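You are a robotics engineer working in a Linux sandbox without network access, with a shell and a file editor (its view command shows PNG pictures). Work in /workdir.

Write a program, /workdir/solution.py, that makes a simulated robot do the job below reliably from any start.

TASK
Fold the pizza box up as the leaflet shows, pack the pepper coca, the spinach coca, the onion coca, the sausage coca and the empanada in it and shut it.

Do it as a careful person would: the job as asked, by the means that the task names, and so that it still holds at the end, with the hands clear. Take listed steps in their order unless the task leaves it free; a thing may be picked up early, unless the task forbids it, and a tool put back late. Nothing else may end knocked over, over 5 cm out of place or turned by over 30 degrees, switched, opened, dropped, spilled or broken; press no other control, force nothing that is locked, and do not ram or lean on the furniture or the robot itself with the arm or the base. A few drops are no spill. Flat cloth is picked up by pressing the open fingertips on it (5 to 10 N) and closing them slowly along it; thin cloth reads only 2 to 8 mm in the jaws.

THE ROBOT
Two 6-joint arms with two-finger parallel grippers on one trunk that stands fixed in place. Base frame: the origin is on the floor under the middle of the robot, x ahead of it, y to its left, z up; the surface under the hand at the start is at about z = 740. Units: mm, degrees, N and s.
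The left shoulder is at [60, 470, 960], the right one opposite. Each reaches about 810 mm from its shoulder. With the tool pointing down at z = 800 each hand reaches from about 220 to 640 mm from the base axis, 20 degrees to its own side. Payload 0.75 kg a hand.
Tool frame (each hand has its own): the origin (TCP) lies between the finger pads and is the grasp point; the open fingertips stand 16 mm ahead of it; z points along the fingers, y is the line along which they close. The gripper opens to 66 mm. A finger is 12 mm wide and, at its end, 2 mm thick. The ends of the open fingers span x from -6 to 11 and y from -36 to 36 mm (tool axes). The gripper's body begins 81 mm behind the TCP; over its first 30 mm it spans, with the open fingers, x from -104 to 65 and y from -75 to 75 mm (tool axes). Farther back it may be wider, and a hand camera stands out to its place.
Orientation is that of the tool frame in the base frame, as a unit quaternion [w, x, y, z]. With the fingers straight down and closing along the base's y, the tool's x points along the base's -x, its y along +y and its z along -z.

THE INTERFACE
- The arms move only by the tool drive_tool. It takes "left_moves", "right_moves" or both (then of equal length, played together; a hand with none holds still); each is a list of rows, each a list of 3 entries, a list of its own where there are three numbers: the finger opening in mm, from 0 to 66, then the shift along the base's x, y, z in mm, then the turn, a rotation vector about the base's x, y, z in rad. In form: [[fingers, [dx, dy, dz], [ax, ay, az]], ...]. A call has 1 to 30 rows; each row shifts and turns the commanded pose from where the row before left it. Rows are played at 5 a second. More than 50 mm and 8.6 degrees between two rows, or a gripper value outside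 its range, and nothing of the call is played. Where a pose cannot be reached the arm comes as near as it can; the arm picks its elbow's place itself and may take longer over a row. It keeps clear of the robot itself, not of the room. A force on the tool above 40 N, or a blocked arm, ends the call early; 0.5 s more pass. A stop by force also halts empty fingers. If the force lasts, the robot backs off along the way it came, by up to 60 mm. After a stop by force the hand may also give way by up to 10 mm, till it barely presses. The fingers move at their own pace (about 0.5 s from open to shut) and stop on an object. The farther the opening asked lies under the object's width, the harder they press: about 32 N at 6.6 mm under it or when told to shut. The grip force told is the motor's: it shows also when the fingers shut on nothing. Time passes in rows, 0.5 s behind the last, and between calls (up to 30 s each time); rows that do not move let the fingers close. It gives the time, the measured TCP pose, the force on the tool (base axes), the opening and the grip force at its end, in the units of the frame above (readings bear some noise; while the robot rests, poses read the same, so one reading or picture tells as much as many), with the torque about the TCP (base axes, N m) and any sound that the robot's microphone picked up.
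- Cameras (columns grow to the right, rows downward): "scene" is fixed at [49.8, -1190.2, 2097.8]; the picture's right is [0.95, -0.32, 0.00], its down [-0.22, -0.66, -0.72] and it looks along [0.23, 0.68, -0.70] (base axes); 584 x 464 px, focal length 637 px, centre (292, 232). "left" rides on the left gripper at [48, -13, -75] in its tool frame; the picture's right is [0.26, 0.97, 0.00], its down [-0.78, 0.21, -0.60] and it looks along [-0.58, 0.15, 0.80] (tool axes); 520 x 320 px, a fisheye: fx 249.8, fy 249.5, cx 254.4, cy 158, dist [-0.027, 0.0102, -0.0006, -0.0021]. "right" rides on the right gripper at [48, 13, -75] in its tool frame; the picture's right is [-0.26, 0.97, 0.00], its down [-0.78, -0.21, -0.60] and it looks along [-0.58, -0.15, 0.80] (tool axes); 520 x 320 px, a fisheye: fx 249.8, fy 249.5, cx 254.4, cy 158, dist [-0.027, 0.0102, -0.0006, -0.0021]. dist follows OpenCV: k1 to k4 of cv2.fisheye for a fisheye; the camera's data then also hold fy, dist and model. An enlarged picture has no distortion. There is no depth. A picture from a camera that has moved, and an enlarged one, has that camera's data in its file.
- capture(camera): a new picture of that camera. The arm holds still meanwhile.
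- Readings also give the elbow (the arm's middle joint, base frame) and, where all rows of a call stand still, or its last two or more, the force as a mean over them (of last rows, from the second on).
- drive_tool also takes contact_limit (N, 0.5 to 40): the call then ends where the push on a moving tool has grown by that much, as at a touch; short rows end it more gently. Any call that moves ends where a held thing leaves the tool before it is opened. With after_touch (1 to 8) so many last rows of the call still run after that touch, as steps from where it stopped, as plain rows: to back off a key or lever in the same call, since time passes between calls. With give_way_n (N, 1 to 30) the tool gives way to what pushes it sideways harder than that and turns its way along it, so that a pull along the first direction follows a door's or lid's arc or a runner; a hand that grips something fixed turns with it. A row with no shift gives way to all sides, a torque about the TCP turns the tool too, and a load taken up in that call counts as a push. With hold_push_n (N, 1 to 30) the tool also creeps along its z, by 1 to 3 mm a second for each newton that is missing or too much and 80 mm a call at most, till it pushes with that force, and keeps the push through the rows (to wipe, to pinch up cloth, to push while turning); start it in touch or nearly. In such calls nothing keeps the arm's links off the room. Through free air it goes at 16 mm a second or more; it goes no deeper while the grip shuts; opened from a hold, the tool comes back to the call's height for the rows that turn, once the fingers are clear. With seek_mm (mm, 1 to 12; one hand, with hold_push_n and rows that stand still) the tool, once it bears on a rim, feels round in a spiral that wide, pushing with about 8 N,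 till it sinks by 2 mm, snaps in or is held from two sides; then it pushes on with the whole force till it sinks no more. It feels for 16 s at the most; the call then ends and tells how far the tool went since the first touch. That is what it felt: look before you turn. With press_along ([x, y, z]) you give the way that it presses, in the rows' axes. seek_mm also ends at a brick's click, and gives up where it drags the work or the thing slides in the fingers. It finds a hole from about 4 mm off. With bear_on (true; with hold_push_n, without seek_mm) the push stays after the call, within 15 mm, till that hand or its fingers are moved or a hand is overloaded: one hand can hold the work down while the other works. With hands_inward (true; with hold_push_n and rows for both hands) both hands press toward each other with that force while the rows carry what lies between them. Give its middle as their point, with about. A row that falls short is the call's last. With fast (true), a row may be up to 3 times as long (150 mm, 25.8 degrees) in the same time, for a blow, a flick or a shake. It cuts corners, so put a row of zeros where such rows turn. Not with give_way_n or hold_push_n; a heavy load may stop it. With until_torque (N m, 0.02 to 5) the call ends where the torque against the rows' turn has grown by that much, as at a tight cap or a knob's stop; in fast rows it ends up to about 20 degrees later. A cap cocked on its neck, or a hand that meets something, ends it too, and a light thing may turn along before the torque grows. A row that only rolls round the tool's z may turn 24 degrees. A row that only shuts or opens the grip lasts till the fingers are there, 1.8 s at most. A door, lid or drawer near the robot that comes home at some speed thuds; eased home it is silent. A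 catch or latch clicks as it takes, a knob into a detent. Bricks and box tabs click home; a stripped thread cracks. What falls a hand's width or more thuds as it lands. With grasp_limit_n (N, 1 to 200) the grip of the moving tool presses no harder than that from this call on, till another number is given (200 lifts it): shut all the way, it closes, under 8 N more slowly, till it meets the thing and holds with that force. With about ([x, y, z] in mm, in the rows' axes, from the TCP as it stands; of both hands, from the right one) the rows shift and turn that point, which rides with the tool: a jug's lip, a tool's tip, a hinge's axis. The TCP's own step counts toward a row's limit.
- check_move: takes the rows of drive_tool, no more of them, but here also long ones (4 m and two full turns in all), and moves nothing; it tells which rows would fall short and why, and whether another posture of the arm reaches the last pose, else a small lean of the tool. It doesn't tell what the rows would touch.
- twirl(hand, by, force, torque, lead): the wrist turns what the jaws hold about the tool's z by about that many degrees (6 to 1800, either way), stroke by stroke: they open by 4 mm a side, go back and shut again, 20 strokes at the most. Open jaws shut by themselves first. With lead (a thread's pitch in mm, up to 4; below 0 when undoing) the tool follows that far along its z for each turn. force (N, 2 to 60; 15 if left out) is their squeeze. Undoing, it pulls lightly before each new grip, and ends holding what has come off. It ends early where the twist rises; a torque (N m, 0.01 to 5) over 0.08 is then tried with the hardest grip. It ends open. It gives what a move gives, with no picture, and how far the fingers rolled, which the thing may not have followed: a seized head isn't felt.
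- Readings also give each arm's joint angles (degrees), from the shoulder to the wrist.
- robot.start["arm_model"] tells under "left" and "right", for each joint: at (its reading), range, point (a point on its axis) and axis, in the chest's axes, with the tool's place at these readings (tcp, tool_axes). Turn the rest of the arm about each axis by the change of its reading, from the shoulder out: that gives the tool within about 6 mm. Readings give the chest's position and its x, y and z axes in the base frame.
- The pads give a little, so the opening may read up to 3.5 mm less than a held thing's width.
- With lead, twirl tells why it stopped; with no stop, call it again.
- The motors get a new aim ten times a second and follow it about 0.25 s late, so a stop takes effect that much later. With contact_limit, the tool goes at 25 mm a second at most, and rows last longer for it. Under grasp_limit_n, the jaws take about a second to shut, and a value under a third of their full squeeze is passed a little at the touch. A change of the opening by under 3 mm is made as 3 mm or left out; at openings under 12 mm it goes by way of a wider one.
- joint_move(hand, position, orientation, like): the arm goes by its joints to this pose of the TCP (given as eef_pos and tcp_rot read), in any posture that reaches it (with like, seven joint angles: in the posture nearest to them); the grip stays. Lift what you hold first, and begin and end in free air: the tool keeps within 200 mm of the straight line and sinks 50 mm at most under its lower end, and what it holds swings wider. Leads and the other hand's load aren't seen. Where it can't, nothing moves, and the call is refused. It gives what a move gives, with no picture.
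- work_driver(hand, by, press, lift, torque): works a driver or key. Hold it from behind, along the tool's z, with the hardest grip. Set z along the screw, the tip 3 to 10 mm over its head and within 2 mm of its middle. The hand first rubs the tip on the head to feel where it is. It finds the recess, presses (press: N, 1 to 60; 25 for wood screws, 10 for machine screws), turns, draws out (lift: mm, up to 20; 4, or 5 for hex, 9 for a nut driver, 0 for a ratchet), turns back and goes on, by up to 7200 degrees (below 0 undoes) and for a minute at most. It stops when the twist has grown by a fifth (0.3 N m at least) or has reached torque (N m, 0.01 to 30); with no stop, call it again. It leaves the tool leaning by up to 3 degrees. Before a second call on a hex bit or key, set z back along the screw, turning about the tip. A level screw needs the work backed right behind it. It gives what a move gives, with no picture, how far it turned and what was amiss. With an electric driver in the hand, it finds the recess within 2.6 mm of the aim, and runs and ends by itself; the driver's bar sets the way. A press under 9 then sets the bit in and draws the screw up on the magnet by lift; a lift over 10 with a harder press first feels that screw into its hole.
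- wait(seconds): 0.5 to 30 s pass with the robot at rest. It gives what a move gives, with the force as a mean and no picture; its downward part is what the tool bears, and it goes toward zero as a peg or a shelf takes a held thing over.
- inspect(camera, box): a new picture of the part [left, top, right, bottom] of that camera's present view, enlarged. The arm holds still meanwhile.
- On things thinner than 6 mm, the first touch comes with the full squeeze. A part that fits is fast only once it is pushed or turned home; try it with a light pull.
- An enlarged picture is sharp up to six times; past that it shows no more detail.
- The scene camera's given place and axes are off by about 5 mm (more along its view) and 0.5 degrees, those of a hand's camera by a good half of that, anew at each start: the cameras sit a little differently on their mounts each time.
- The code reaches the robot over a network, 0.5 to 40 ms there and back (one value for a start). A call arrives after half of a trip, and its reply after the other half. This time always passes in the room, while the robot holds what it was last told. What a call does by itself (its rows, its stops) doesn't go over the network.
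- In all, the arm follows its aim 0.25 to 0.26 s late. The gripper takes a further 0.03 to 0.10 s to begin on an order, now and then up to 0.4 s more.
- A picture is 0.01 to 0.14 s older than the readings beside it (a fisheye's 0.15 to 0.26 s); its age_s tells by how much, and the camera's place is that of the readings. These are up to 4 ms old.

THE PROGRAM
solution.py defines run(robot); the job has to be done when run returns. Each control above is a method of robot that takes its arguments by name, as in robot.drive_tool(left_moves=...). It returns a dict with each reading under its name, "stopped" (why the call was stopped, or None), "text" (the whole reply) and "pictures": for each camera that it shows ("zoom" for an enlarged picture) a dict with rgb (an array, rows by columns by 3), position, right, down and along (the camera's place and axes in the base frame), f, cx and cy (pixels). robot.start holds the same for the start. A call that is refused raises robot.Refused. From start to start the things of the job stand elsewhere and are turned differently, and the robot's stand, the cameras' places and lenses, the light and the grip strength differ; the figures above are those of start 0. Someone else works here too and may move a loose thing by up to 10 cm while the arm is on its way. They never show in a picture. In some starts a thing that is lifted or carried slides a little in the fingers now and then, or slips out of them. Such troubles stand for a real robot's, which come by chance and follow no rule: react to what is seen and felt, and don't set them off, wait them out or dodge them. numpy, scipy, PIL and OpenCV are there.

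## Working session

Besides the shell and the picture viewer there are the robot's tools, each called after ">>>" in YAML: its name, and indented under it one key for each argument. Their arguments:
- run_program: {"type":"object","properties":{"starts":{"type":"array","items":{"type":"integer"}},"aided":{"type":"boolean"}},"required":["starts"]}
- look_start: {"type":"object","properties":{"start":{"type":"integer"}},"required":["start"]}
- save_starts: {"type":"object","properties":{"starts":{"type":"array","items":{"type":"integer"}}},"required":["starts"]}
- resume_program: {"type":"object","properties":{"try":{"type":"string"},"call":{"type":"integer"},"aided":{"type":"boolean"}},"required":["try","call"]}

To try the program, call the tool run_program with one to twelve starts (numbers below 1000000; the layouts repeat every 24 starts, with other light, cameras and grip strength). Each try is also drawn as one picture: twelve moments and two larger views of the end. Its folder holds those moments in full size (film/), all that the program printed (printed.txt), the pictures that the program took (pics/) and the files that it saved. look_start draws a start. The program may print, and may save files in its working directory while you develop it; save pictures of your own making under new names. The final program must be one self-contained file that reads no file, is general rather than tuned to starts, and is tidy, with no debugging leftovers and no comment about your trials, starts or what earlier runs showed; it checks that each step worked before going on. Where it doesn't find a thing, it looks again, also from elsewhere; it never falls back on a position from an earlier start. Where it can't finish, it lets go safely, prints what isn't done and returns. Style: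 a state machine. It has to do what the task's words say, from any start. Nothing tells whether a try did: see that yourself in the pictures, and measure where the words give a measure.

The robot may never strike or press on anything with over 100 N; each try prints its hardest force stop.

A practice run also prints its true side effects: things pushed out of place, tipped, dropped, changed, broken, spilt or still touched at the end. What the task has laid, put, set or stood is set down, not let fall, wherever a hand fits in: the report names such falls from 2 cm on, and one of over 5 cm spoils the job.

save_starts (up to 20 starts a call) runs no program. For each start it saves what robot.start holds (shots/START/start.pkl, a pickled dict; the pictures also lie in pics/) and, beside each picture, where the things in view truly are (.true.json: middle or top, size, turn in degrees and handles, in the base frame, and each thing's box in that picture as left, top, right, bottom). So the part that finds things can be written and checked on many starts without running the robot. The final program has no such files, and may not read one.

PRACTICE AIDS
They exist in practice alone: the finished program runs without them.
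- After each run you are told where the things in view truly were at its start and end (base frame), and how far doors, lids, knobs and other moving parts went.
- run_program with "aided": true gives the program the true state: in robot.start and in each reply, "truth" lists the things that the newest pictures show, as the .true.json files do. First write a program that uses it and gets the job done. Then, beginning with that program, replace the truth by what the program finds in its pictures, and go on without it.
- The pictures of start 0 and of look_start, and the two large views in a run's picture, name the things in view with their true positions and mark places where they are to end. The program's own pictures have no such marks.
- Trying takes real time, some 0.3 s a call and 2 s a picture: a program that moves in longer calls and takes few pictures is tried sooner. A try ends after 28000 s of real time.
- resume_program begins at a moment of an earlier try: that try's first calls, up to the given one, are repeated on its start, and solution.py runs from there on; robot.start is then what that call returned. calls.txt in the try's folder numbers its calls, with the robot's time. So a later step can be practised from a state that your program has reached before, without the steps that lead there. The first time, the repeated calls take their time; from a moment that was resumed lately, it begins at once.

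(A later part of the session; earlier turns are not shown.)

```bash
cd /workdir && ls && ls dev runs | head -80
```

```text
dev
last.sh
mont.py
pics
runs
shots
solution.py
start0
view
dev:
an1.py
an2.py
an3.py
an4.py
cal1.pkl
cal1.py
cal2.py
cal3.py
cal4.py
cal5.py
e1.py
e10.py
e11.py
e12.py
e2.py
e3.py
e4.py
e5.py
e6.py
e7.py
e8.py
e9.py
fake.py
geom.py
lay.py
lib0.py
lib1.py
lib2.py
rect.npy
vis0.py

runs:
003_start1
004_start1
005_start6
006_start21
007_start1
008_start1
009_start1
010_start21
010_start3
011_start3
012_start12
013_start3
014_start3
015_start3
016_start21
016_start3
017_start3
018_start3
019_start0
020_start0
021_start0
022_start0
023_start0
024_start0
```

```bash
cd /workdir && cat dev/lib2.py
```

```text
import numpy as np, cv2
from scipy.spatial.transform import Rotation as Rot
from scipy import ndimage as ndi
np.set_printoptions(precision=1, suppress=True, linewidth=200)
def rv(v): return cv2.Rodrigues(np.asarray(v,float))[0]
def logR(R): return Rot.from_matrix(R).as_rotvec()
def unit(v): v=np.asarray(v,float); return v/np.linalg.norm(v)
def rad(a): return np.radians(a)
X,Y,Z=np.eye(3); DOWN=np.diag([-1.,1,-1])
def frame(z,y):
    z=unit(z); y=np.asarray(y,float); y=unit(y-z*(y@z)); return np.c_[np.cross(y,z),y,z]
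def lean(d,a): return unit(d)*np.sin(rad(a))-Z*np.cos(rad(a))
SH={'left':np.array([60,470,960.]),'right':np.array([60,-470,960.])}
def other(h): return 'left' if h=='right' else 'right'
def outward(h,P): d=np.array(P)-SH[h]; d[2]=0; return unit(d)
def natural(h,P,a):
    d=outward(h,P); return frame(lean(d,a),np.cross(Z,d))
def tipto(P,R,y=0.,x=2.5): return np.asarray(P,float)-R@np.array([x,y,16.])
FRIC=rad(np.array([.1,.68,.3,.2,.28,.2])); STIFF=np.degrees(np.array([.9,5,4,.2,1.3,.18]))*1000
def diff(a,b): return np.r_[a[0]-b[0],logR(a[1]@b[1].T)]
def plus(a,d): return a[0]+d[:3],rv(d[3:])@a[1]
def mul(a,b): return a[0]+a[1]@b[0],a[1]@b[1]
def inv(a): return -a[1].T@a[0],a[1].T
class Kin:
    def __init__(s,m,chest=(0,0,960.)):
        k=[0,1,3,4,5,6]
        s.at=np.array(m['at'])[k]; s.rng=np.array(m['range'])[k]; s.pt=np.array(m['point'])[k]+chest
        s.ax=np.array([unit(m['axis'][i]) for i in k]); s.p0=np.array(m['tcp'])+chest
        u,_,vt=np.linalg.svd(np.array(m['tool_axes']).T); s.R0=u@vt
    def fk(s,q):
        R=np.eye(3); t=np.zeros(3); P=[];A=[]
        for i in range(6):
            P.append(R@s.pt[i]+t); A.append(R@s.ax[i])
            Ri=rv(s.ax[i]*rad(q[i]-s.at[i]))
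            t=t+R@(s.pt[i]-Ri@s.pt[i]); R=R@Ri
        p=R@s.p0+t; A=np.array(A)
        return p,R@s.R0,np.r_[np.cross(A,p-np.array(P)).T,A.T]
    def ik(s,p,R,q0,it=40):
        q=np.array(q0,float); Wt=np.array([1,1,1,200,200,200.])
        for _ in range(it):
            pp,RR,J=s.fk(q)
            e=np.r_[p-pp,cv2.Rodrigues(R@RR.T)[0].ravel()]*Wt
            if np.linalg.norm(e)<0.05: break
            Jw=J*Wt[:,None]
            d=np.degrees(Jw.T@np.linalg.solve(Jw@Jw.T+100*np.eye(6),e))
            d*=min(1,15/max(abs(d).max(),1e-9)); q=np.clip(q+d,s.rng[:,0],s.rng[:,1])
        return q,np.linalg.norm(e),J
    def shift(s,pose,q,dq): return mul(pose,mul(inv(s.fk(q)[:2]),s.fk(q+dq)[:2]))
# ---- cameras
def cam_pose(p):
    u,_,vt=np.linalg.svd(np.c_[p['right'],p['down'],p['along']]); return np.array(p['position'],float),u@vt
def project(p,X):
    if p.get('model')=='fisheye':
        r=np.hypot(X[...,0],X[...,1])+1e-9; t=np.arctan2(r,X[...,2]); k=p['dist']; t2=t*t
        s=t*(1+t2*(k[0]+t2*(k[1]+t2*(k[2]+t2*k[3]))))/r
        return np.stack([p['f']*X[...,0]*s+p['cx'],p['fy']*X[...,1]*s+p['cy']],-1)-0.5
    z=np.maximum(X[...,2],1e-3)
    return np.stack([p['f']*X[...,0]/z+p['cx'],p['f']*X[...,1]/z+p['cy']],-1)-0.5
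def rays(p,px):
    px=np.asarray(px,float)+0.5; x=(px[...,0]-p['cx'])/p['f']; y=(px[...,1]-p['cy'])/p.get('fy',p['f'])
    if p.get('model')=='fisheye':
        d=np.hypot(x,y)+1e-9; t=d.copy(); k=p['dist']
        for _ in range(8): t2=t*t; t=d/(1+t2*(k[0]+t2*(k[1]+t2*(k[2]+t2*k[3]))))
        return np.stack([x/d*np.sin(t),y/d*np.sin(t),np.cos(t)],-1)
    v=np.stack([x,y,np.ones_like(x)],-1); return v/np.linalg.norm(v,axis=-1,keepdims=True)
def sample(im,px): return ndi.map_coordinates(im,[px[...,1],px[...,0]],order=1,mode='nearest')
HALF=[(0,-199.8),(38.5,-199.8),(38.5,-202.4),(71.5,-202.4),(71.5,-199.8),(95,-199.8),(98,-149.2),(98,-142.7),(104.5,-142.7),(104.5,-146.8),(141,-146.8),(150.9,-127),(150.9,-88.2),(152.7,-88.2),(152.7,88.2),(150.9,88.2),(150.9,127),(141,146.8),(104.5,146.8),(104.5,142.7),(97,142.7),(97,149),(108,152),(116,159),(124,169),(132,182),(139,196),(139,292.5),(97,308),(97,315.6),(92,315.6),(80,357.6),(0,357.6)]
def outline(): h=np.array(HALF,float); return np.r_[h,h[-2:0:-1]*[-1,1]]
def sdf(poly,res=0.5,ext=(-260,260,-320,480)):
    W=int((ext[1]-ext[0])/res); H=int((ext[3]-ext[2])/res); m=np.zeros((H*2,W*2),np.uint8)
    cv2.fillPoly(m,[np.round(((poly-[ext[0],ext[2]])/res*2-.5)*16).astype(np.int32)],255,shift=4)
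    d=(cv2.distanceTransform(255-m,cv2.DIST_L2,5)-cv2.distanceTransform(m,cv2.DIST_L2,5))*res/2+res/4
    d=cv2.resize(d,(W,H),interpolation=cv2.INTER_AREA); gy,gx=np.gradient(cv2.GaussianBlur(d,(0,0),1),res)
    return lambda P:[sample(a,(P[:,:2]-[ext[0],ext[2]])/res-.5) for a in (d,gx,gy)]
def card_edges(rgb):
    im=cv2.GaussianBlur(rgb.astype(np.float32),(0,0),0.8)+4; B=im[...,2]; red=np.log(im[...,0]/B)
    gx=cv2.Sobel(B,cv2.CV_32F,1,0)/8; gy=cv2.Sobel(B,cv2.CV_32F,0,1)/8; m=np.hypot(gx,gy)
    ys,xs=np.nonzero((m>4)&(m>0.07*B)); P=np.c_[xs,ys].astype(float); n=-np.c_[gx[ys,xs],gy[ys,xs]]/m[ys,xs,None]
    at=lambda a,t: sample(a,P+n*t)
    a,b,c=at(m,-1),at(m,0),at(m,1); ok=(b>=a)&(b>c); P,n,a,b,c=P[ok],n[ok],a[ok],b[ok],c[ok]
    P+=n*(0.5*(a-c)/(a-2*b+c))[:,None]
    ok=(at(red,6)-at(red,-3)>0.35)&(at(B,-3)>1.5*at(B,5))&(at(red,-3)<0.35)&(at(B,-3)>45)
    return P[ok],n[ok]
def finger_lines(w):
    "points on the fingertips' silhouettes, a step along each line, and a point inside the finger"
    A=np.array([7.7,w/2,16]); B=np.array([-2.6,w/2,16]); P=[];T=[]
    for a,b,n in ((A+Y,A+Y+np.array([.2,.46,-1])*18,8),(A,B,6),(B,B+np.array([-.32,.09,-1])*25,8)):
        for t in np.linspace(.2,.85,n): P.append(a+(b-a)*t); T.append(unit(b-a))
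    P=np.array(P); T=np.array(T); I=np.tile([2.5,w/2+2,6],(len(P),1)); m=[1,-1,1]
    return np.r_[P,P*m],np.r_[T,T*m],np.r_[I,I*m]
class Est:
    "joint offsets (deg) and camera mount (mm, deg) of each arm, and the box's place (mm, deg)"
    def __init__(s):
        s.x=np.zeros(27); s.P=np.diag(np.array(([1.2,1,1,2.5,2,1.5]+[3]*3+[.3]*3)*2+[300,300,90.])**2); s.f=sdf(outline())
    def o(s,h): return 0 if h=='left' else 12
    def box(s,x=None): x=s.x if x is None else x; return np.array([x[24],x[25],740.]),rv(Z*rad(x[26]))
    def loosen(s,mm,deg): s.P[24:,24:]+=np.diag([mm,mm,deg])**2
    def setbox(s,b,mm,deg): s.x[24:]=b; s.P[24:]=0; s.P[:,24:]=0; s.loosen(mm,deg)
    def mount(s,a,p,x):
        m=mul(inv(a.read()),cam_pose(p)); d=x[s.o(a.h)+6:][:6]; return plus(m,np.r_[d[:3],rad(d[3:])])
    def cam(s,a,p,x=None):
        x=s.x if x is None else x
        return mul(inv(s.box(x)),mul(a.kin.shift(a.read(),a.q(),x[s.o(a.h):][:6]),s.mount(a,p,x)))
    def jac(s,f,idx):
        c=f(s.x); G=np.zeros((6,len(s.x)))
        for i in idx: x=s.x.copy(); x[i]+=.05; G[:,i]=diff(f(x),c)/.05
        return c,G
    def update(s,G,N,d,H):
        "d, H: the posterior mean of a pose offset and the measurement's information"
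        S=G@s.P@G.T+N; K=s.P@G.T@np.linalg.inv(S); s.x=s.x+K@d
        s.P=s.P-K@(S-np.linalg.inv(np.linalg.inv(S)+H))@K.T
    def fingers(s,a,p):
        o=s.o(a.h); c0,G=s.jac(lambda x:s.mount(a,p,x),range(o+6,o+12)); N=np.diag([.25]*3+[.001]*3)**2; L=np.linalg.inv(G@s.P@G.T+N)
        P,T,I=finger_lines(a.g.r[a.h+'_width']); im=cv2.GaussianBlur(p['rgb'].astype(np.float32).max(2),(0,0),.7); d=np.zeros(6)
        def at(d):
            c=plus(c0,d); px=project(p,(P-c[0])@c[1]); t=project(p,(P+T-c[0])@c[1])-px; n=np.c_[t[:,1],-t[:,0]]; n/=np.linalg.norm(n,axis=1)[:,None]
            return px,n*np.sign(((px-project(p,(I-c[0])@c[1]))*n).sum(1))[:,None]
        if s.P[o+6,o+6]>2:
            best=-1e9; sh=np.stack(np.meshgrid(np.arange(-26,27),np.arange(-26,27)),-1).reshape(-1,1,2); lg=np.log(im+10)
            for dr in (-7.5,-5,-2.5,0,2.5,5,7.5):
                e=np.r_[c0[1][:,2]*dr,0,0,0]; px,n=at(e); sc=np.clip(sample(lg,px+sh+n*1.5)-sample(lg,px+sh-n*1.5),-.5,.6).sum(1)
                if sc.max()>best: best=sc.max(); k=sh[sc.argmax(),0]; d=e-np.r_[c0[1][:,:2]@k*(105-dr)/p['f'],0,0,0]
        for r in (4,3,2,2):
            px,n=at(d); ts=np.arange(-r-1,r+1.1,.5); prof=sample(im,px[:,None]+n[:,None]*ts[:,None]); gr=prof[:,2:]-prof[:,:-2]
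            k=gr[:,1:-1].argmax(1)+1; i=np.arange(len(px)); u,v,w=gr[i,k-1],gr[i,k],gr[i,k+1]; e=ts[k+1]+np.clip(.25*(u-w)/np.minimum(u-2*v+w,-1e-6),-.5,.5)
            J=np.stack([((at(d+h)[0]-px)*n).sum(1)/h.sum() for h in np.diag([.1]*3+[.001]*3)],1); W=(v>10)/(1+(e/(r/3))**2)**2/.6**2
            H=J.T@(J*W[:,None]); d=d+np.linalg.solve(H+L,J.T@(W*e)-L@d)
        good=((v>10)&(abs(e)<1)).sum()
        if good>24: s.update(G,N,d,H)
        return good
    def blank(s,a,p,keep=None):
        o=s.o(a.h); c0,G=s.jac(lambda x:s.cam(a,p,x),[*range(o,o+12),24,25,26]); N=np.diag([.5]*3+[.002]*3)**2; L=np.linalg.inv(G@s.P@G.T+N)
        P,n=card_edges(p['rgb']); r1=rays(p,P); r2=rays(p,P+n); d=np.zeros(6)
        for sc in (20,12,8,5,3,2,1.5,1,1):
            for _ in range(3):
                c,R=plus(c0,d); w=r1@R.T; wz=np.minimum(w[:,2],-1e-3); t=(3-c[2])/wz; Q=c+w*t[:,None]
                w2=r2@R.T; M=(c+w2*((3-c[2])/np.minimum(w2[:,2],-1e-3))[:,None]-Q)[:,:2]
                e,gx,gy=s.f(Q); g=np.c_[gx,gy]; dot=(M*g).sum(1); g3=np.c_[g,-(g*w[:,:2]).sum(1)/wz]
                J=np.c_[g3,np.cross(w*t[:,None],g3)]; sig=np.maximum(abs(dot),t/p['f']); ok=(dot>0.3*np.linalg.norm(M,axis=1))&(wz<-0.15)
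                if keep: ok&=keep(Q)
                r=e/sig; W=ok/(1+(r/sc)**2)**2/sig**2/(5*max(1,sc)); H=J.T@(J*W[:,None]); d-=np.linalg.solve(H+L,J.T@(W*e)+L@d)
        inl=(ok&(abs(r)<1.5)).sum()
        if inl>100: s.update(G,N,d,H)
        return inl,len(P),d
# ---- motion
class Arm:
    def __init__(s,g,h,model):
        s.g=g; s.h=h; s.kin=Kin(model); s.cmd=s.read(); s.des=s.read(); s.lag=np.zeros(6); s.bias=np.zeros(6); s.force=np.zeros(3)
        w=g.r[h+'_width']; s.w=66. if w>60 else (0. if w<2 else w)
    def read(s):
        r=s.g.r; q=r[s.h+'_tcp_rot']; return np.array(r[s.h+'_eef_pos'],float), Rot.from_quat([q[1],q[2],q[3],q[0]]).as_matrix()
    def dq(s): return s.g.e.x[s.g.e.o(s.h):][:6]
    def pose(s): return s.kin.shift(s.read(),s.q(),s.dq())
    def q(s): return np.array(s.g.r[s.h+'_joint angles'])[[0,1,3,4,5,6]]
    def F(s): return np.array(s.g.r[s.h+'_contact_force'])
    def plan(s,way,step,turn):
        "way: tuples (p,R,w,force) of the true tool pose; returns list of (row,state)"
        dq=s.dq(); q,_,J=s.kin.ik(*s.des,s.q()); des=s.kin.shift(s.des,q,dq); q=q+dq
        cmd=s.cmd; lag=s.lag.copy(); w=s.w; F=s.force; out=[]
        for wp in way:
            wp=list(wp)+[None]*(4-len(wp))
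            tgt=(des[0] if wp[0] is None else np.array(wp[0],float), des[1] if wp[1] is None else wp[1]); w=w if wp[2] is None else wp[2]
            F1=F if wp[3] is None else np.array(wp[3],float)
            d=diff(tgt,des); n=max(1,int(np.ceil(max(np.linalg.norm(d[:3])/step,np.degrees(np.linalg.norm(d[3:]))/turn,np.linalg.norm(F1-F)/5)-1e-6)))
            for i in range(1,n+1):
                x=plus(des,d*i/n); q1,_,J=s.kin.ik(*x,q,8); Fi=F+(F1-F)*i/n
                lag=np.clip(lag+(q1-q)/0.06,-1,1); q=q1; x=s.kin.shift(x,q,-dq)
                tau=J.T@np.r_[Fi,np.cross(x[1][:,2]*16,Fi)]
                c=plus(x,s.bias+J@(FRIC*lag+tau/STIFF)); dd=diff(c,cmd)
                m=int(np.ceil(max(np.linalg.norm(dd[:3])/49,np.degrees(np.linalg.norm(dd[3:]))/8.5,1e-6)))
                for k in range(m):
                    cmd=plus(cmd,dd/m); out.append(([float(w),(dd[:3]/m).tolist(),(dd[3:]/m).tolist()],(cmd,x,lag,w,Fi)))
            des=tgt; F=F1
        return out
    def aim(s): return s.kin.shift(s.des,s.q(),s.dq())
    def learn(s):
        m=s.read(); J=s.kin.fk(s.q())[2]
        s.bias=diff(s.cmd,m)-J@(FRIC*s.lag); s.des=m
LOG=[]; PICS=[]; MARKS={}; RESUME=None
def done():
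    import pickle; pickle.dump((LOG,PICS),open('log.pkl','wb')); pickle.dump(MARKS,open('marks.pkl','wb')); print(' '*1600)
class Abort(Exception): pass
def run(robot):
    try: main(Rig(robot),robot)
    except Abort: pass
    finally: done()
class Rig:
    strict=True
    def __init__(s,robot):
        s.robot=robot; s.r=robot.start; s.T={}; s.n=0; s.note(s.r); s.e=Est()
        s.m={}; s.skip=None
        if s.r.get('time',0)>0.5:
            import pickle; MARKS.update(pickle.load(open(f'/workdir/runs/{RESUME[0]}/marks.pkl','rb'))); k=MARKS[RESUME[1]]; s.skip=RESUME[1]
            s.model,s.scene,s.n,s.e.x,s.e.P,s.m,s.r=k['g']; s.T={**k['T'],**s.T}; s.box()
        else: s.model=s.r['arm_model']; s.scene=s.r['pictures']['scene']
        s.a={h:Arm(s,h,s.model[h]) for h in SH}; s.L=s.a['left']; s.R=s.a['right']
        if s.skip:
            for h in SH: s.a[h].__dict__.update(k[h])
    def stages(s,*L):
        import copy
        for name,f in L:
            if s.skip:
                if s.skip==name: s.skip=None
                continue
            f(); s.ang('== '+name)
            MARKS[name]=copy.deepcopy({'g':(s.model,s.scene,s.n,s.e.x,s.e.P,s.m,{k:v for k,v in s.r.items() if k!='pictures'}),'T':s.T,**{h:{k:v for k,v in s.a[h].__dict__.items() if k not in('g','kin')} for h in SH}})
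    def note(s,r):
        if 'left_eef_pos' in r: s.r=r
        for t in r.get('truth',[]) or []: s.T[t['name'].replace('pizza box ','')]=t
        s.fresh={t['name'].replace('pizza box ','') for t in r.get('truth',[]) or []}
        return r
    def go(s,left=None,right=None,step=30,turn=6,free=False,**kw):
        pl={h:s.a[h].plan(w,step,turn) for h,w in (('left',left),('right',right)) if w}
        n=max(map(len,pl.values()))
        for h,v in pl.items(): v+=[([v[-1][0][0],[0,0,0],[0,0,0]],v[-1][1])]*(n-len(v))
        for i in range(0,n,30):
            r=s.note(s.robot.drive_tool(**{h+'_moves':[x[0] for x in v[i:i+30]] for h,v in pl.items()},**kw)); s.n+=1
            bad=False
            for h,v in pl.items():
                a=s.a[h]; a.cmd,a.des,a.lag,a.w,a.force=v[i:i+30][-1][1]
                short=[r[k] for k in r if k.startswith(h+' hand out')]
                if r['stopped'] or short: a.cmd=a.read(); a.des=a.read(); a.force=np.zeros(3); bad=True; print('!!',s.n,h,r['stopped'] and r['stopped'][:70],short)
            snd=[l for l in r['text'].split('\n') if 'sound' in l or 'click' in l or 'heard' in l]
            if snd: print('SOUND',s.n,snd)
            LOG.append(({k:v for k,v in r.items() if k not in('pictures',)},{h:(s.a[h].cmd,s.a[h].des,s.a[h].lag,s.a[h].force) for h in SH}))
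            if bad and s.strict: raise Abort()
            if bad: return False
        s.err={h:diff(s.a[h].read(),s.a[h].des) for h in pl}
        if free:
            for h in pl: s.a[h].learn()
        return True
    def mv(s,h,*way,**kw): return s.go(**{h:list(way)},**kw)
    def ang(s,tag=''):
        short=lambda n:''.join(w[0] for w in n.split()).upper()
        b=s.T['pizza box']
        print(s.n,tag,'box',*map(int,b['centre']),int(b['yaw']),b['tilt'] or '',' '.join(f"{short(n)}={t['now']:.1f}" for n,t in s.T.items() if 'now' in t and abs(t['now'])>0.4 and n in s.fresh))
    def cap(s,cam):
        s.n+=1; p=s.note(s.robot.capture(camera=cam))['pictures'][cam]; PICS.append((cam,p,{k:v for k,v in s.r.items() if k not in('pictures','truth')},dict(s.T),s.e.x.copy())); return p
    def look(s,h,keep=None,say=False):
        p=s.cap(h); a=s.a[h]; k=s.e.fingers(a,p) if a.w>30 else 0; n,m,d=s.e.blank(a,p,keep); s.box()
        if say: print(s.n,'look',h,k,n,m,d[:3],np.degrees(d[3:]))
    def zoom(s,p,size=300):
        c=s.scene; X=np.array(p)-c['position']; z=X@c['along']; x=c['f']*(X@c['right'])/z+c['cx']; y=c['f']*(X@c['down'])/z+c['cy']; r=c['f']*size/z/2
        s.n+=1
        return s.note(s.robot.inspect(camera='scene',box=[int(max(0,x-r)),int(max(0,y-r*.8)),int(min(584,x+r)),int(min(464,y+r*.8))]))['pictures']['zoom']
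    def truebox(s):
        b=s.T['pizza box']; s.e.setbox([*b['centre'][:2],b['yaw']],.5,.3); s.box()
    def box(s): s.C,s.B=s.e.box(); s.U,s.V=s.B[:,0],s.B[:,1]
    def W(s,u,v,z): return s.C+s.B@np.array([u,v,z],float)
    def tip(s,h,side=0):
        p,R=s.a[h].pose(); return s.B.T@(p+R@[2.5,side*s.r[h+'_width']/2,16]-s.C)
    def st(s,h,side=0,tag=''): s.ang(f"{tag} tip{s.tip(h,side)} F{s.B.T@s.a[h].F()}")
    def st2(s,h,tag=''): s.ang(f"{tag} {s.tip(h,1)}{s.tip(h,-1)} w{s.r[h+'_width']:.1f} F{s.B.T@s.a[h].F()}")
PARK={'left':np.array([300,380,960.]),'right':np.array([300,-380,960.])}
def calibrate(g,hands=SH,say=False):
    g.truebox(); g.go(left=[(PARK['left'],DOWN)],right=[(PARK['right'],DOWN)],free=True,step=45)
    for h in hands:
        sg=1 if h=='left' else -1
        for d,a,roll in (((-20,70,120),0,0),((30,40,110),15,-50),((0,20,90),20,50)):
            P=g.C+np.array(d)*[1,sg,1]; R=natural(h,P,a)@rv(Z*rad(roll)*sg)
            g.mv(h,(P,R,66),(None,),free=True,step=45,turn=8); g.look(h,say=say)
        g.mv(h,(PARK[h],DOWN),free=True,step=45,turn=8)
        if say: print(g.e.x[g.e.o(h):][:12],g.e.x[24:])
def settle(g,h,p,R,w=None,n=2,step=10):
    for _ in range(n): g.mv(h,(p,R,w),step=step,free=True)
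def press(g,h,P,R,y=0,force=10,w=None,hover=60):
    T=tipto(P,R,y)
    g.mv(h,(T+Z*hover,R,w),(T+Z*25,),free=True); g.mv(h,(T+Z*6,),step=8,free=True)
    g.mv(h,(T-Z*1,),(None,None,None,-Z*force),step=4)
def release(g,h,up=80):
    a=g.a[h]; g.mv(h,(None,None,None,[0,0,0]),(a.aim()[0]+Z*up,),free=True)
def chisel(d,a,D405):
    R=frame(lean(d,a),d)
    if R[:,0]@D405>0: R=frame(lean(d,a),-np.asarray(d))
    return R,-np.sign(R[2,1])
```

```bash
cd /workdir && cat dev/e12.py && cat dev/fake.py && cat last.sh
```

```text
class Fold:
    def __init__(s,g,h,hinge,out,L,name,lean0=0):
        s.g=g; s.h=h; s.a=g.a[h]; s.hinge=hinge; s.out=out; s.L=L; s.name=name; s.lean0=lean0; s.frame()
    def frame(s):
        g=s.g; s.o=g.B@s.out; s.ax=np.cross(s.o,Z); s.H=g.W(*s.hinge,0); d=outward(s.h,s.H)
        z=lean(s.ax*np.sign(s.ax@d),s.lean0); s.R0=frame(z,s.o)
        if s.R0[:,0]@-d<0: s.R0=frame(z,-s.o)
        s.so=np.sign(s.R0[:,1]@s.o)
    def R(s,t): return rv(s.ax*rad(t))@s.R0
    def land(s,d,t,N=13,first=False):
        g,h=s.g,s.h
        if first: g.mv(h,(tipto(s.H-s.o*d+Z*44,s.R(t),-s.so*33),s.R(t),66),free=True); g.e.loosen(4,2); g.look(h)
        else: g.truebox()
        s.frame(); R=s.R(t); T=tipto(s.H-s.o*d+Z*4,R,-s.so*33)
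        settle(g,h,T+Z*5,R,66); g.mv(h,(T-Z,),(None,None,None,-Z*N),step=3)
    def close(s,grip,w=0):
        g,h=s.g,s.h; p,R=s.a.aim(); w1=max(w,3 if w==0 else s.L+5)
        g.mv(h,(None,None,w),(None,),(None,),grasp_limit_n=grip); g.st2(h,'shut')
    def turn(s,t,N=None,**kw):
        g,h=s.g,s.h; w=g.r[h+'_width']; p,R=s.a.pose(); R1=s.R(t); I=p+R@[2.5,-s.so*w/2,16]; I[2]=743
        g.mv(h,(tipto(I,R1,-s.so*w/2),R1,None,None if N is None else -Z*N),turn=4,**kw); g.st2(h,'turn')
    def off(s):
        g,h=s.g,s.h; g.mv(h,(None,None,None,[0,0,0]),(s.a.aim()[0]+Z*4,),(None,None,66),(None,),(None,),free=True); g.st2(h,'open')
def main(g,robot):
    h='left'
    def side():
        f=Fold(g,h,(101.5,-30),X,51.2,'right side')
        f.land(8,-2.3,first=True); f.close(9,40); f.turn(44); f.turn(8,5); f.off()
        f.land(13,-1); f.close(9,20); f.turn(44); f.turn(5,5); f.off()
        f.land(16,-1); f.close(12); f.turn(25); f.close(30)
        for t in (0,0,30,90):
            f.turn(30,5)
            for k in range(t//30): robot.wait(seconds=30); g.n+=1
            f.turn(0,3); f.off(); print('waited',t)
            if t<90: f.land(10,0); f.close(30)
        release(g,h,100); g.zoom(g.C,400)
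    g.stages(('cal',lambda:calibrate(g)),('side',side))
import sys,pickle,json
st=int(sys.argv[1]); src=sys.argv[2] if len(sys.argv)>2 else 'solution.py'
G={}; exec(open('/workdir/dev/lib2.py').read(),G); exec(open('/workdir/dev/geom.py').read(),G); globals().update(G)
class Fake:
    class Refused(Exception): pass
    def __init__(s,st):
        s.start=pickle.load(open(f'/workdir/shots/{st}/start.pkl','rb')); T={}
        for c in ['scene','left','right']:
            for t in json.load(open(f'/workdir/shots/{st}/pics/000_{c}.true.json'))['things']: T[t['name']]=t
        s.start['truth']=list(T.values()); s.k={h:Kin(s.start['arm_model'][h]) for h in SH}; s.q={h:s.k[h].at.copy() for h in SH}
        s.c={h:s.k[h].fk(s.q[h])[:2] for h in SH}; s.w={h:66 for h in SH}; s.n=0
    def reply(s):
        r={'stopped':None,'text':'','truth':s.start['truth'],'pictures':{c:s.start['pictures']['scene'] for c in ('left','right','scene','zoom')}}
        for h in SH:
            p,R,_=s.k[h].fk(s.q[h]); q=Rot.from_matrix(R).as_quat()
            r.update({h+'_eef_pos':p,h+'_tcp_rot':q[[3,0,1,2]],h+'_contact_force':[0,0,0],h+'_width':max(s.w[h],50 if s.w[h]==45 else 0),h+'_grip_force':0,h+'_moment':[0,0,0],h+'_joint angles':np.insert(s.q[h],2,0)})
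        return r
    def drive_tool(s,left_moves=None,right_moves=None,**kw):
        s.n+=1; mv={h:m for h,m in (('left',left_moves),('right',right_moves)) if m}; W={}
        def warn(k,v): W[k]=min(W.get(k,1e9),round(float(v)))
        for i in range(len(next(iter(mv.values())))):
            for h,m in mv.items():
                s.w[h]=m[i][0]; s.c[h]=plus(s.c[h],np.r_[m[i][1],m[i][2]]); q,e,_=s.k[h].ik(*s.c[h],s.q[h],60); s.q[h]=q
                if e>1: warn(h+' reach',-e)
                if abs(q[4])<12: warn(h+' singular',abs(q[4]))
                if q[2]<22: warn(h+' elbow',q[2])
                if max(abs(q[3]),abs(q[5]))>168: warn(h+' roll',175-max(abs(q[3]),abs(q[5])))
            C={h:armcloud(h,s.k[h],s.q[h],s.w[h]) for h in SH}
            d=gap(C['left'],C['right'])
            if d<35: warn('arms',d)
            for h in mv:
                d=platform_gap(C[h])
                if d<12: warn(h+' platform',d)
                z=C[h][240:,2].min()-740
                if z<15: warn(h+' body height',z)
        if W: print('   WARN',s.n,W)
        return s.reply()
    def capture(s,**k): s.n+=1; return s.reply()
    inspect=capture; wait=capture
if __name__=='__main__':
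    S={'START':st}; exec(open(src).read(),S); S['done']=lambda:0
    S['Rig'].ang=lambda *a:0; S['Rig'].look=lambda *a,**k:0; S['FRIC']*=0; S['STIFF']*=1e6
    S['run'](Fake(st))
# usage: last.sh [cols scale] : prints last run's log and makes view/a.png
R=$(ls -d runs/* | tail -1); grep -v '^ *$' $R/printed.txt | cut -c1-170 | tail -${3:-60}
python3 mont.py view/a.png ${1:-3} ${2:-0.8} $(ls $R/pics/*.png | grep -v /000_)
```

>>> run_program:
  starts: [21]
  aided: true

```text
start 21: the program ran to its end; ended at 238 s after 67 calls; force stops 0; side effects: none; picture: runs/025_start21/film.png
truly, at the start (base frame, mm): pizza box middle [376.0, 18.0, 741.0], turned 171.0 degrees; pepper coca middle [400.0, 286.0, 760.0], turned -65.0 degrees; pizza box inside top [376.0, 17.0, 743.0], turned 171.0 degrees; spinach coca middle [473.0, 328.0, 760.0], turned -66.0 degrees; onion coca middle [547.0, 371.0, 760.0], turned -56.0 degrees; sausage coca middle [445.0, -457.0, 760.0], turned 99.0 degrees; empanada middle [361.0, -470.0, 760.0], turned 102.0 degrees; pizza box back wall middle [359.0, -98.0, 741.0], turned to -0.0 degrees (shut 90.0, open 0.0); pizza box lid middle [342.0, -208.0, 741.0], turned to 0.0 degrees (shut 90.0, open 0.0); pizza box right back ear middle [233.0, -78.0, 741.0], turned to 0.0 degrees (shut 90.0, open 0.0); pizza box right lid wing middle [226.0, -194.0, 741.0], turned to 0.0 degrees (shut 90.0, open 0.0); pizza box right front ear middle [268.0, 153.0, 741.0], turned to -0.0 degrees (shut 90.0, open 0.0); pizza box left back ear middle [485.0, -116.0, 741.0], turned to 0.0 degrees (shut 90.0, open 0.0); pizza box left lid wing middle [458.0, -229.0, 741.0], turned to 0.0 degrees (shut 90.0, open 0.0); pizza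 box front wall middle [394.0, 134.0, 741.0], turned to -0.0 degrees (shut 90.0, open 0.0); pizza box wall top middle [398.0, 163.0, 741.0], turned to -0.0 degrees (shut 90.0, open 0.0)
truly, at the end (base frame, mm): pizza box middle [382.0, 7.0, 741.0], turned 176.0 degrees; pepper coca middle [400.0, 286.0, 760.0], turned -65.0 degrees; pizza box inside top [382.0, 6.0, 743.0], turned 176.0 degrees; spinach coca middle [473.0, 329.0, 760.0], turned -66.0 degrees; onion coca middle [547.0, 371.0, 760.0], turned -56.0 degrees; sausage coca middle [445.0, -457.0, 760.0], turned 99.0 degrees; empanada middle [361.0, -470.0, 760.0], turned 102.0 degrees; pizza box right side middle [271.0, 14.0, 765.0], turned to 68.2 degrees (shut 90.0, open 0.0); pizza box right front ear middle [278.0, 132.0, 765.0], turned to 0.0 degrees (shut 90.0, open 0.0); pizza box right back ear middle [264.0, -102.0, 765.0], turned to 0.0 degrees (shut 90.0, open 0.0); pizza box front wall middle [389.0, 124.0, 742.0], turned to 0.2 degrees (shut 90.0, open 0.0); pizza box wall top middle [391.0, 153.0, 742.0], turned to -0.0 degrees (shut 90.0, open 0.0); pizza box back wall middle [374.0, -110.0, 742.0], turned to 0.0 degrees (shut 90.0, open 0.0); pizza box inner wall middle [393.0, 182.0, 742.0], turned to -0.0 degrees (shut 90.0, open 0.0); pizza box lid flap middle [361.0, -329.0, 741.0], turned to 0.0 degrees (shut 90.0, open 0.0); pizza box left side middle [509.0, -1.0, 742.0], turned to 0.1 degrees (shut 90.0, open 0.0)
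truly, parts that move: pizza box back wall turns from 90 (shut) to 0 (open) degrees: -0 at the start, -0 to 0.1 on the way, 0 at the end; pizza box lid turns from 90 (shut) to 0 (open) degrees: 0 at the start, 0 to 0 on the way, 0 at the end; pizza box right back ear turns from 90 (shut) to 0 (open) degrees: 0 at the start, 0 to 0.1 on the way, 0 at the end; pizza box right lid wing turns from 90 (shut) to 0 (open) degrees: 0 at the start, 0 to 0.1 on the way, 0.1 at the end; pizza box right front ear turns from 90 (shut) to 0 (open) degrees: -0 at the start, -0 to 0.1 on the way, 0 at the end; pizza box left back ear turns from 90 (shut) to 0 (open) degrees: 0 at the start, 0 to 0 on the way, 0 at the end; pizza box left lid wing turns from 90 (shut) to 0 (open) degrees: 0 at the start, 0 to 0 on the way, 0 at the end; pizza box front wall turns from 90 (shut) to 0 (open) degrees: -0 at the start, -0 to 0.6 on the way, 0.2 at the end
 w65.5 F[ 0.5 -1.2  0.7] box 405 3 741 175  RS=58.3
waited 0
51 shut [116.4 -32.    3.7][118.7 -32.    3.7] w2.3 F[-3.2  1.  15.7] box 391 7 741 176  RS=87.4
52 turn [115.8 -31.5   3.7][117.9 -31.5   4.8] w2.3 F[ 7.5 -6.3  9.2] box 391 7 741 176  RS=112.1
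54 turn [115.9 -31.4   4.6][118.  -31.4   4.7] w2.1 F[-2.9  2.7  3.1] box 391 6 741 176  RS=89.5
55 open [ 86.5 -31.5   4.5][152.  -31.9   4.8] w65.5 F[-4.4  6.7 -3.6] box 391 5 741 176  RS=65.2
waited 30
59 shut [111.4 -31.4   3.9][113.5 -31.4   3.9] w2.1 F[-4.8  3.2 16. ] box 382 8 741 177  RS=88.5
60 turn [111.9 -30.8   4. ][113.9 -30.8   5.1] w2.3 F[ 5.1 -6.   9.8] box 381 9 741 176  RS=112.5
64 turn [111.  -30.1   4.9][113.1 -30.1   4.9] w2.1 F[-3.2  3.   2.8] box 382 7 741 176  RS=89.4
65 open [ 79.5 -30.5   5.3][145.5 -30.6   5.1] w66.0 F[-3.1  4.  -3.7] box 382 7 741 176  RS=68.2
waited 90
67 == side box 382 7 741 176  RS=68.2
```

```bash
cd /workdir && grep -v '^ *$' runs/025_start21/printed.txt | cut -c1-170 | head -40
```

```text
15 == cal box 376 18 741 171  
21 shut [ 93.5 -27.5   3.6][153.9 -27.3   0.9] w60.5 F[ 1.6 -3.  15.3] box 375 18 741 172  
22 turn [ 94.2 -28.2   4.8][123.6 -28.6  29.5] w38.4 F[ 1.6  2.6 16. ] box 374 20 741 172  RS=2.3
23 turn [ 92.9 -26.9   3.9][131.8 -26.8   9.5] w39.3 F[-2.4  2.6  7. ] box 376 18 741 172  RS=2.3
24 open [ 81.4 -25.6   4. ][146.3 -25.4  13.2] w65.5 F[-3.1  4.1 -2.7] box 381 15 741 171  RS=2.4
28 shut [ 88.2 -29.8   3.7][152.6 -29.7   2.2] w64.4 F[ 1.2 -2.4 13.8] box 381 15 741 171  RS=2.4
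29 turn [ 96.6 -28.8   5.1][135.7 -28.6  39.1] w51.8 F[10.4 -2.2 18.5] box 381 15 741 171  RS=49.5
30 turn [105.7 -28.9   6.3][138.7 -29.1   8.9] w33.1 F[0.2 0.2 2.8] box 394 11 742 170  RS=9.4
31 open [ 91.2 -29.7   7.6][156.8 -29.5  13.1] w65.8 F[-1.3  2.3 -4.1] box 396 11 741 171  RS=16.0
35 shut [ 85.8 -32.    3.5][148.6 -31.9   1.7] w62.8 F[-1.5  1.2 14.7] box 397 11 741 170  RS=16.0
36 turn [ 97.7 -30.8   4.4][141.9 -31.9  23.5] w48.1 F[ 9.6 -4.6 16.6] box 397 11 741 170  RS=43.9
37 shut [100.  -31.    4.9][140.8 -32.   22.9] w44.6 F[ 7.  -1.3 17.8] box 399 10 741 170  RS=42.6
38 turn [104.  -29.8  13.3][133.3 -30.1  29.7] w33.6 F[ 9.1 -8.6 18.1] box 401 10 741 171  RS=53.5
39 turn [109.  -23.9  15.2][132.5 -23.6  15. ] w23.5 F[ 1.7 -0.  11. ] box 409 9 741 174  RS=32.5
40 open [ 86.5 -26.5  16.6][152.5 -26.   15.8] w66.0 F[-0.3  1.   0.3] box 409 9 741 174  RS=25.0
waited 0
44 shut [103.5 -32.4   5.2][142.4 -32.8   5.1] w38.9 F[ 1.1 -1.2 18.4] box 411 8 741 174  FW=0.6 RS=29.2
45 turn [100.5 -31.1  23.3][113.2 -31.3  29.9] w14.3 F[ 0.2 -3.3 21.9] box 410 9 741 174  FW=0.6 RS=87.9
46 turn [106.7 -23.6  22.7][108.8 -23.6  22.6] w2.1 F[ 2.5  0.3 19.3] box 403 3 741 175  RS=89.9
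47 open [ 73.5 -28.7  19.8][138.9 -29.   18.6] w65.5 F[ 0.5 -1.2  0.7] box 405 3 741 175  RS=58.3
waited 0
51 shut [116.4 -32.    3.7][118.7 -32.    3.7] w2.3 F[-3.2  1.  15.7] box 391 7 741 176  RS=87.4
52 turn [115.8 -31.5   3.7][117.9 -31.5   4.8] w2.3 F[ 7.5 -6.3  9.2] box 391 7 741 176  RS=112.1
54 turn [115.9 -31.4   4.6][118.  -31.4   4.7] w2.1 F[-2.9  2.7  3.1] box 391 6 741 176  RS=89.5
55 open [ 86.5 -31.5   4.5][152.  -31.9   4.8] w65.5 F[-4.4  6.7 -3.6] box 391 5 741 176  RS=65.2
waited 30
59 shut [111.4 -31.4   3.9][113.5 -31.4   3.9] w2.1 F[-4.8  3.2 16. ] box 382 8 741 177  RS=88.5
60 turn [111.9 -30.8   4. ][113.9 -30.8   5.1] w2.3 F[ 5.1 -6.   9.8] box 381 9 741 176  RS=112.5
64 turn [111.  -30.1   4.9][113.1 -30.1   4.9] w2.1 F[-3.2  3.   2.8] box 382 7 741 176  RS=89.4
65 open [ 79.5 -30.5   5.3][145.5 -30.6   5.1] w66.0 F[-3.1  4.  -3.7] box 382 7 741 176  RS=68.2
waited 90
67 == side box 382 7 741 176  RS=68.2
```

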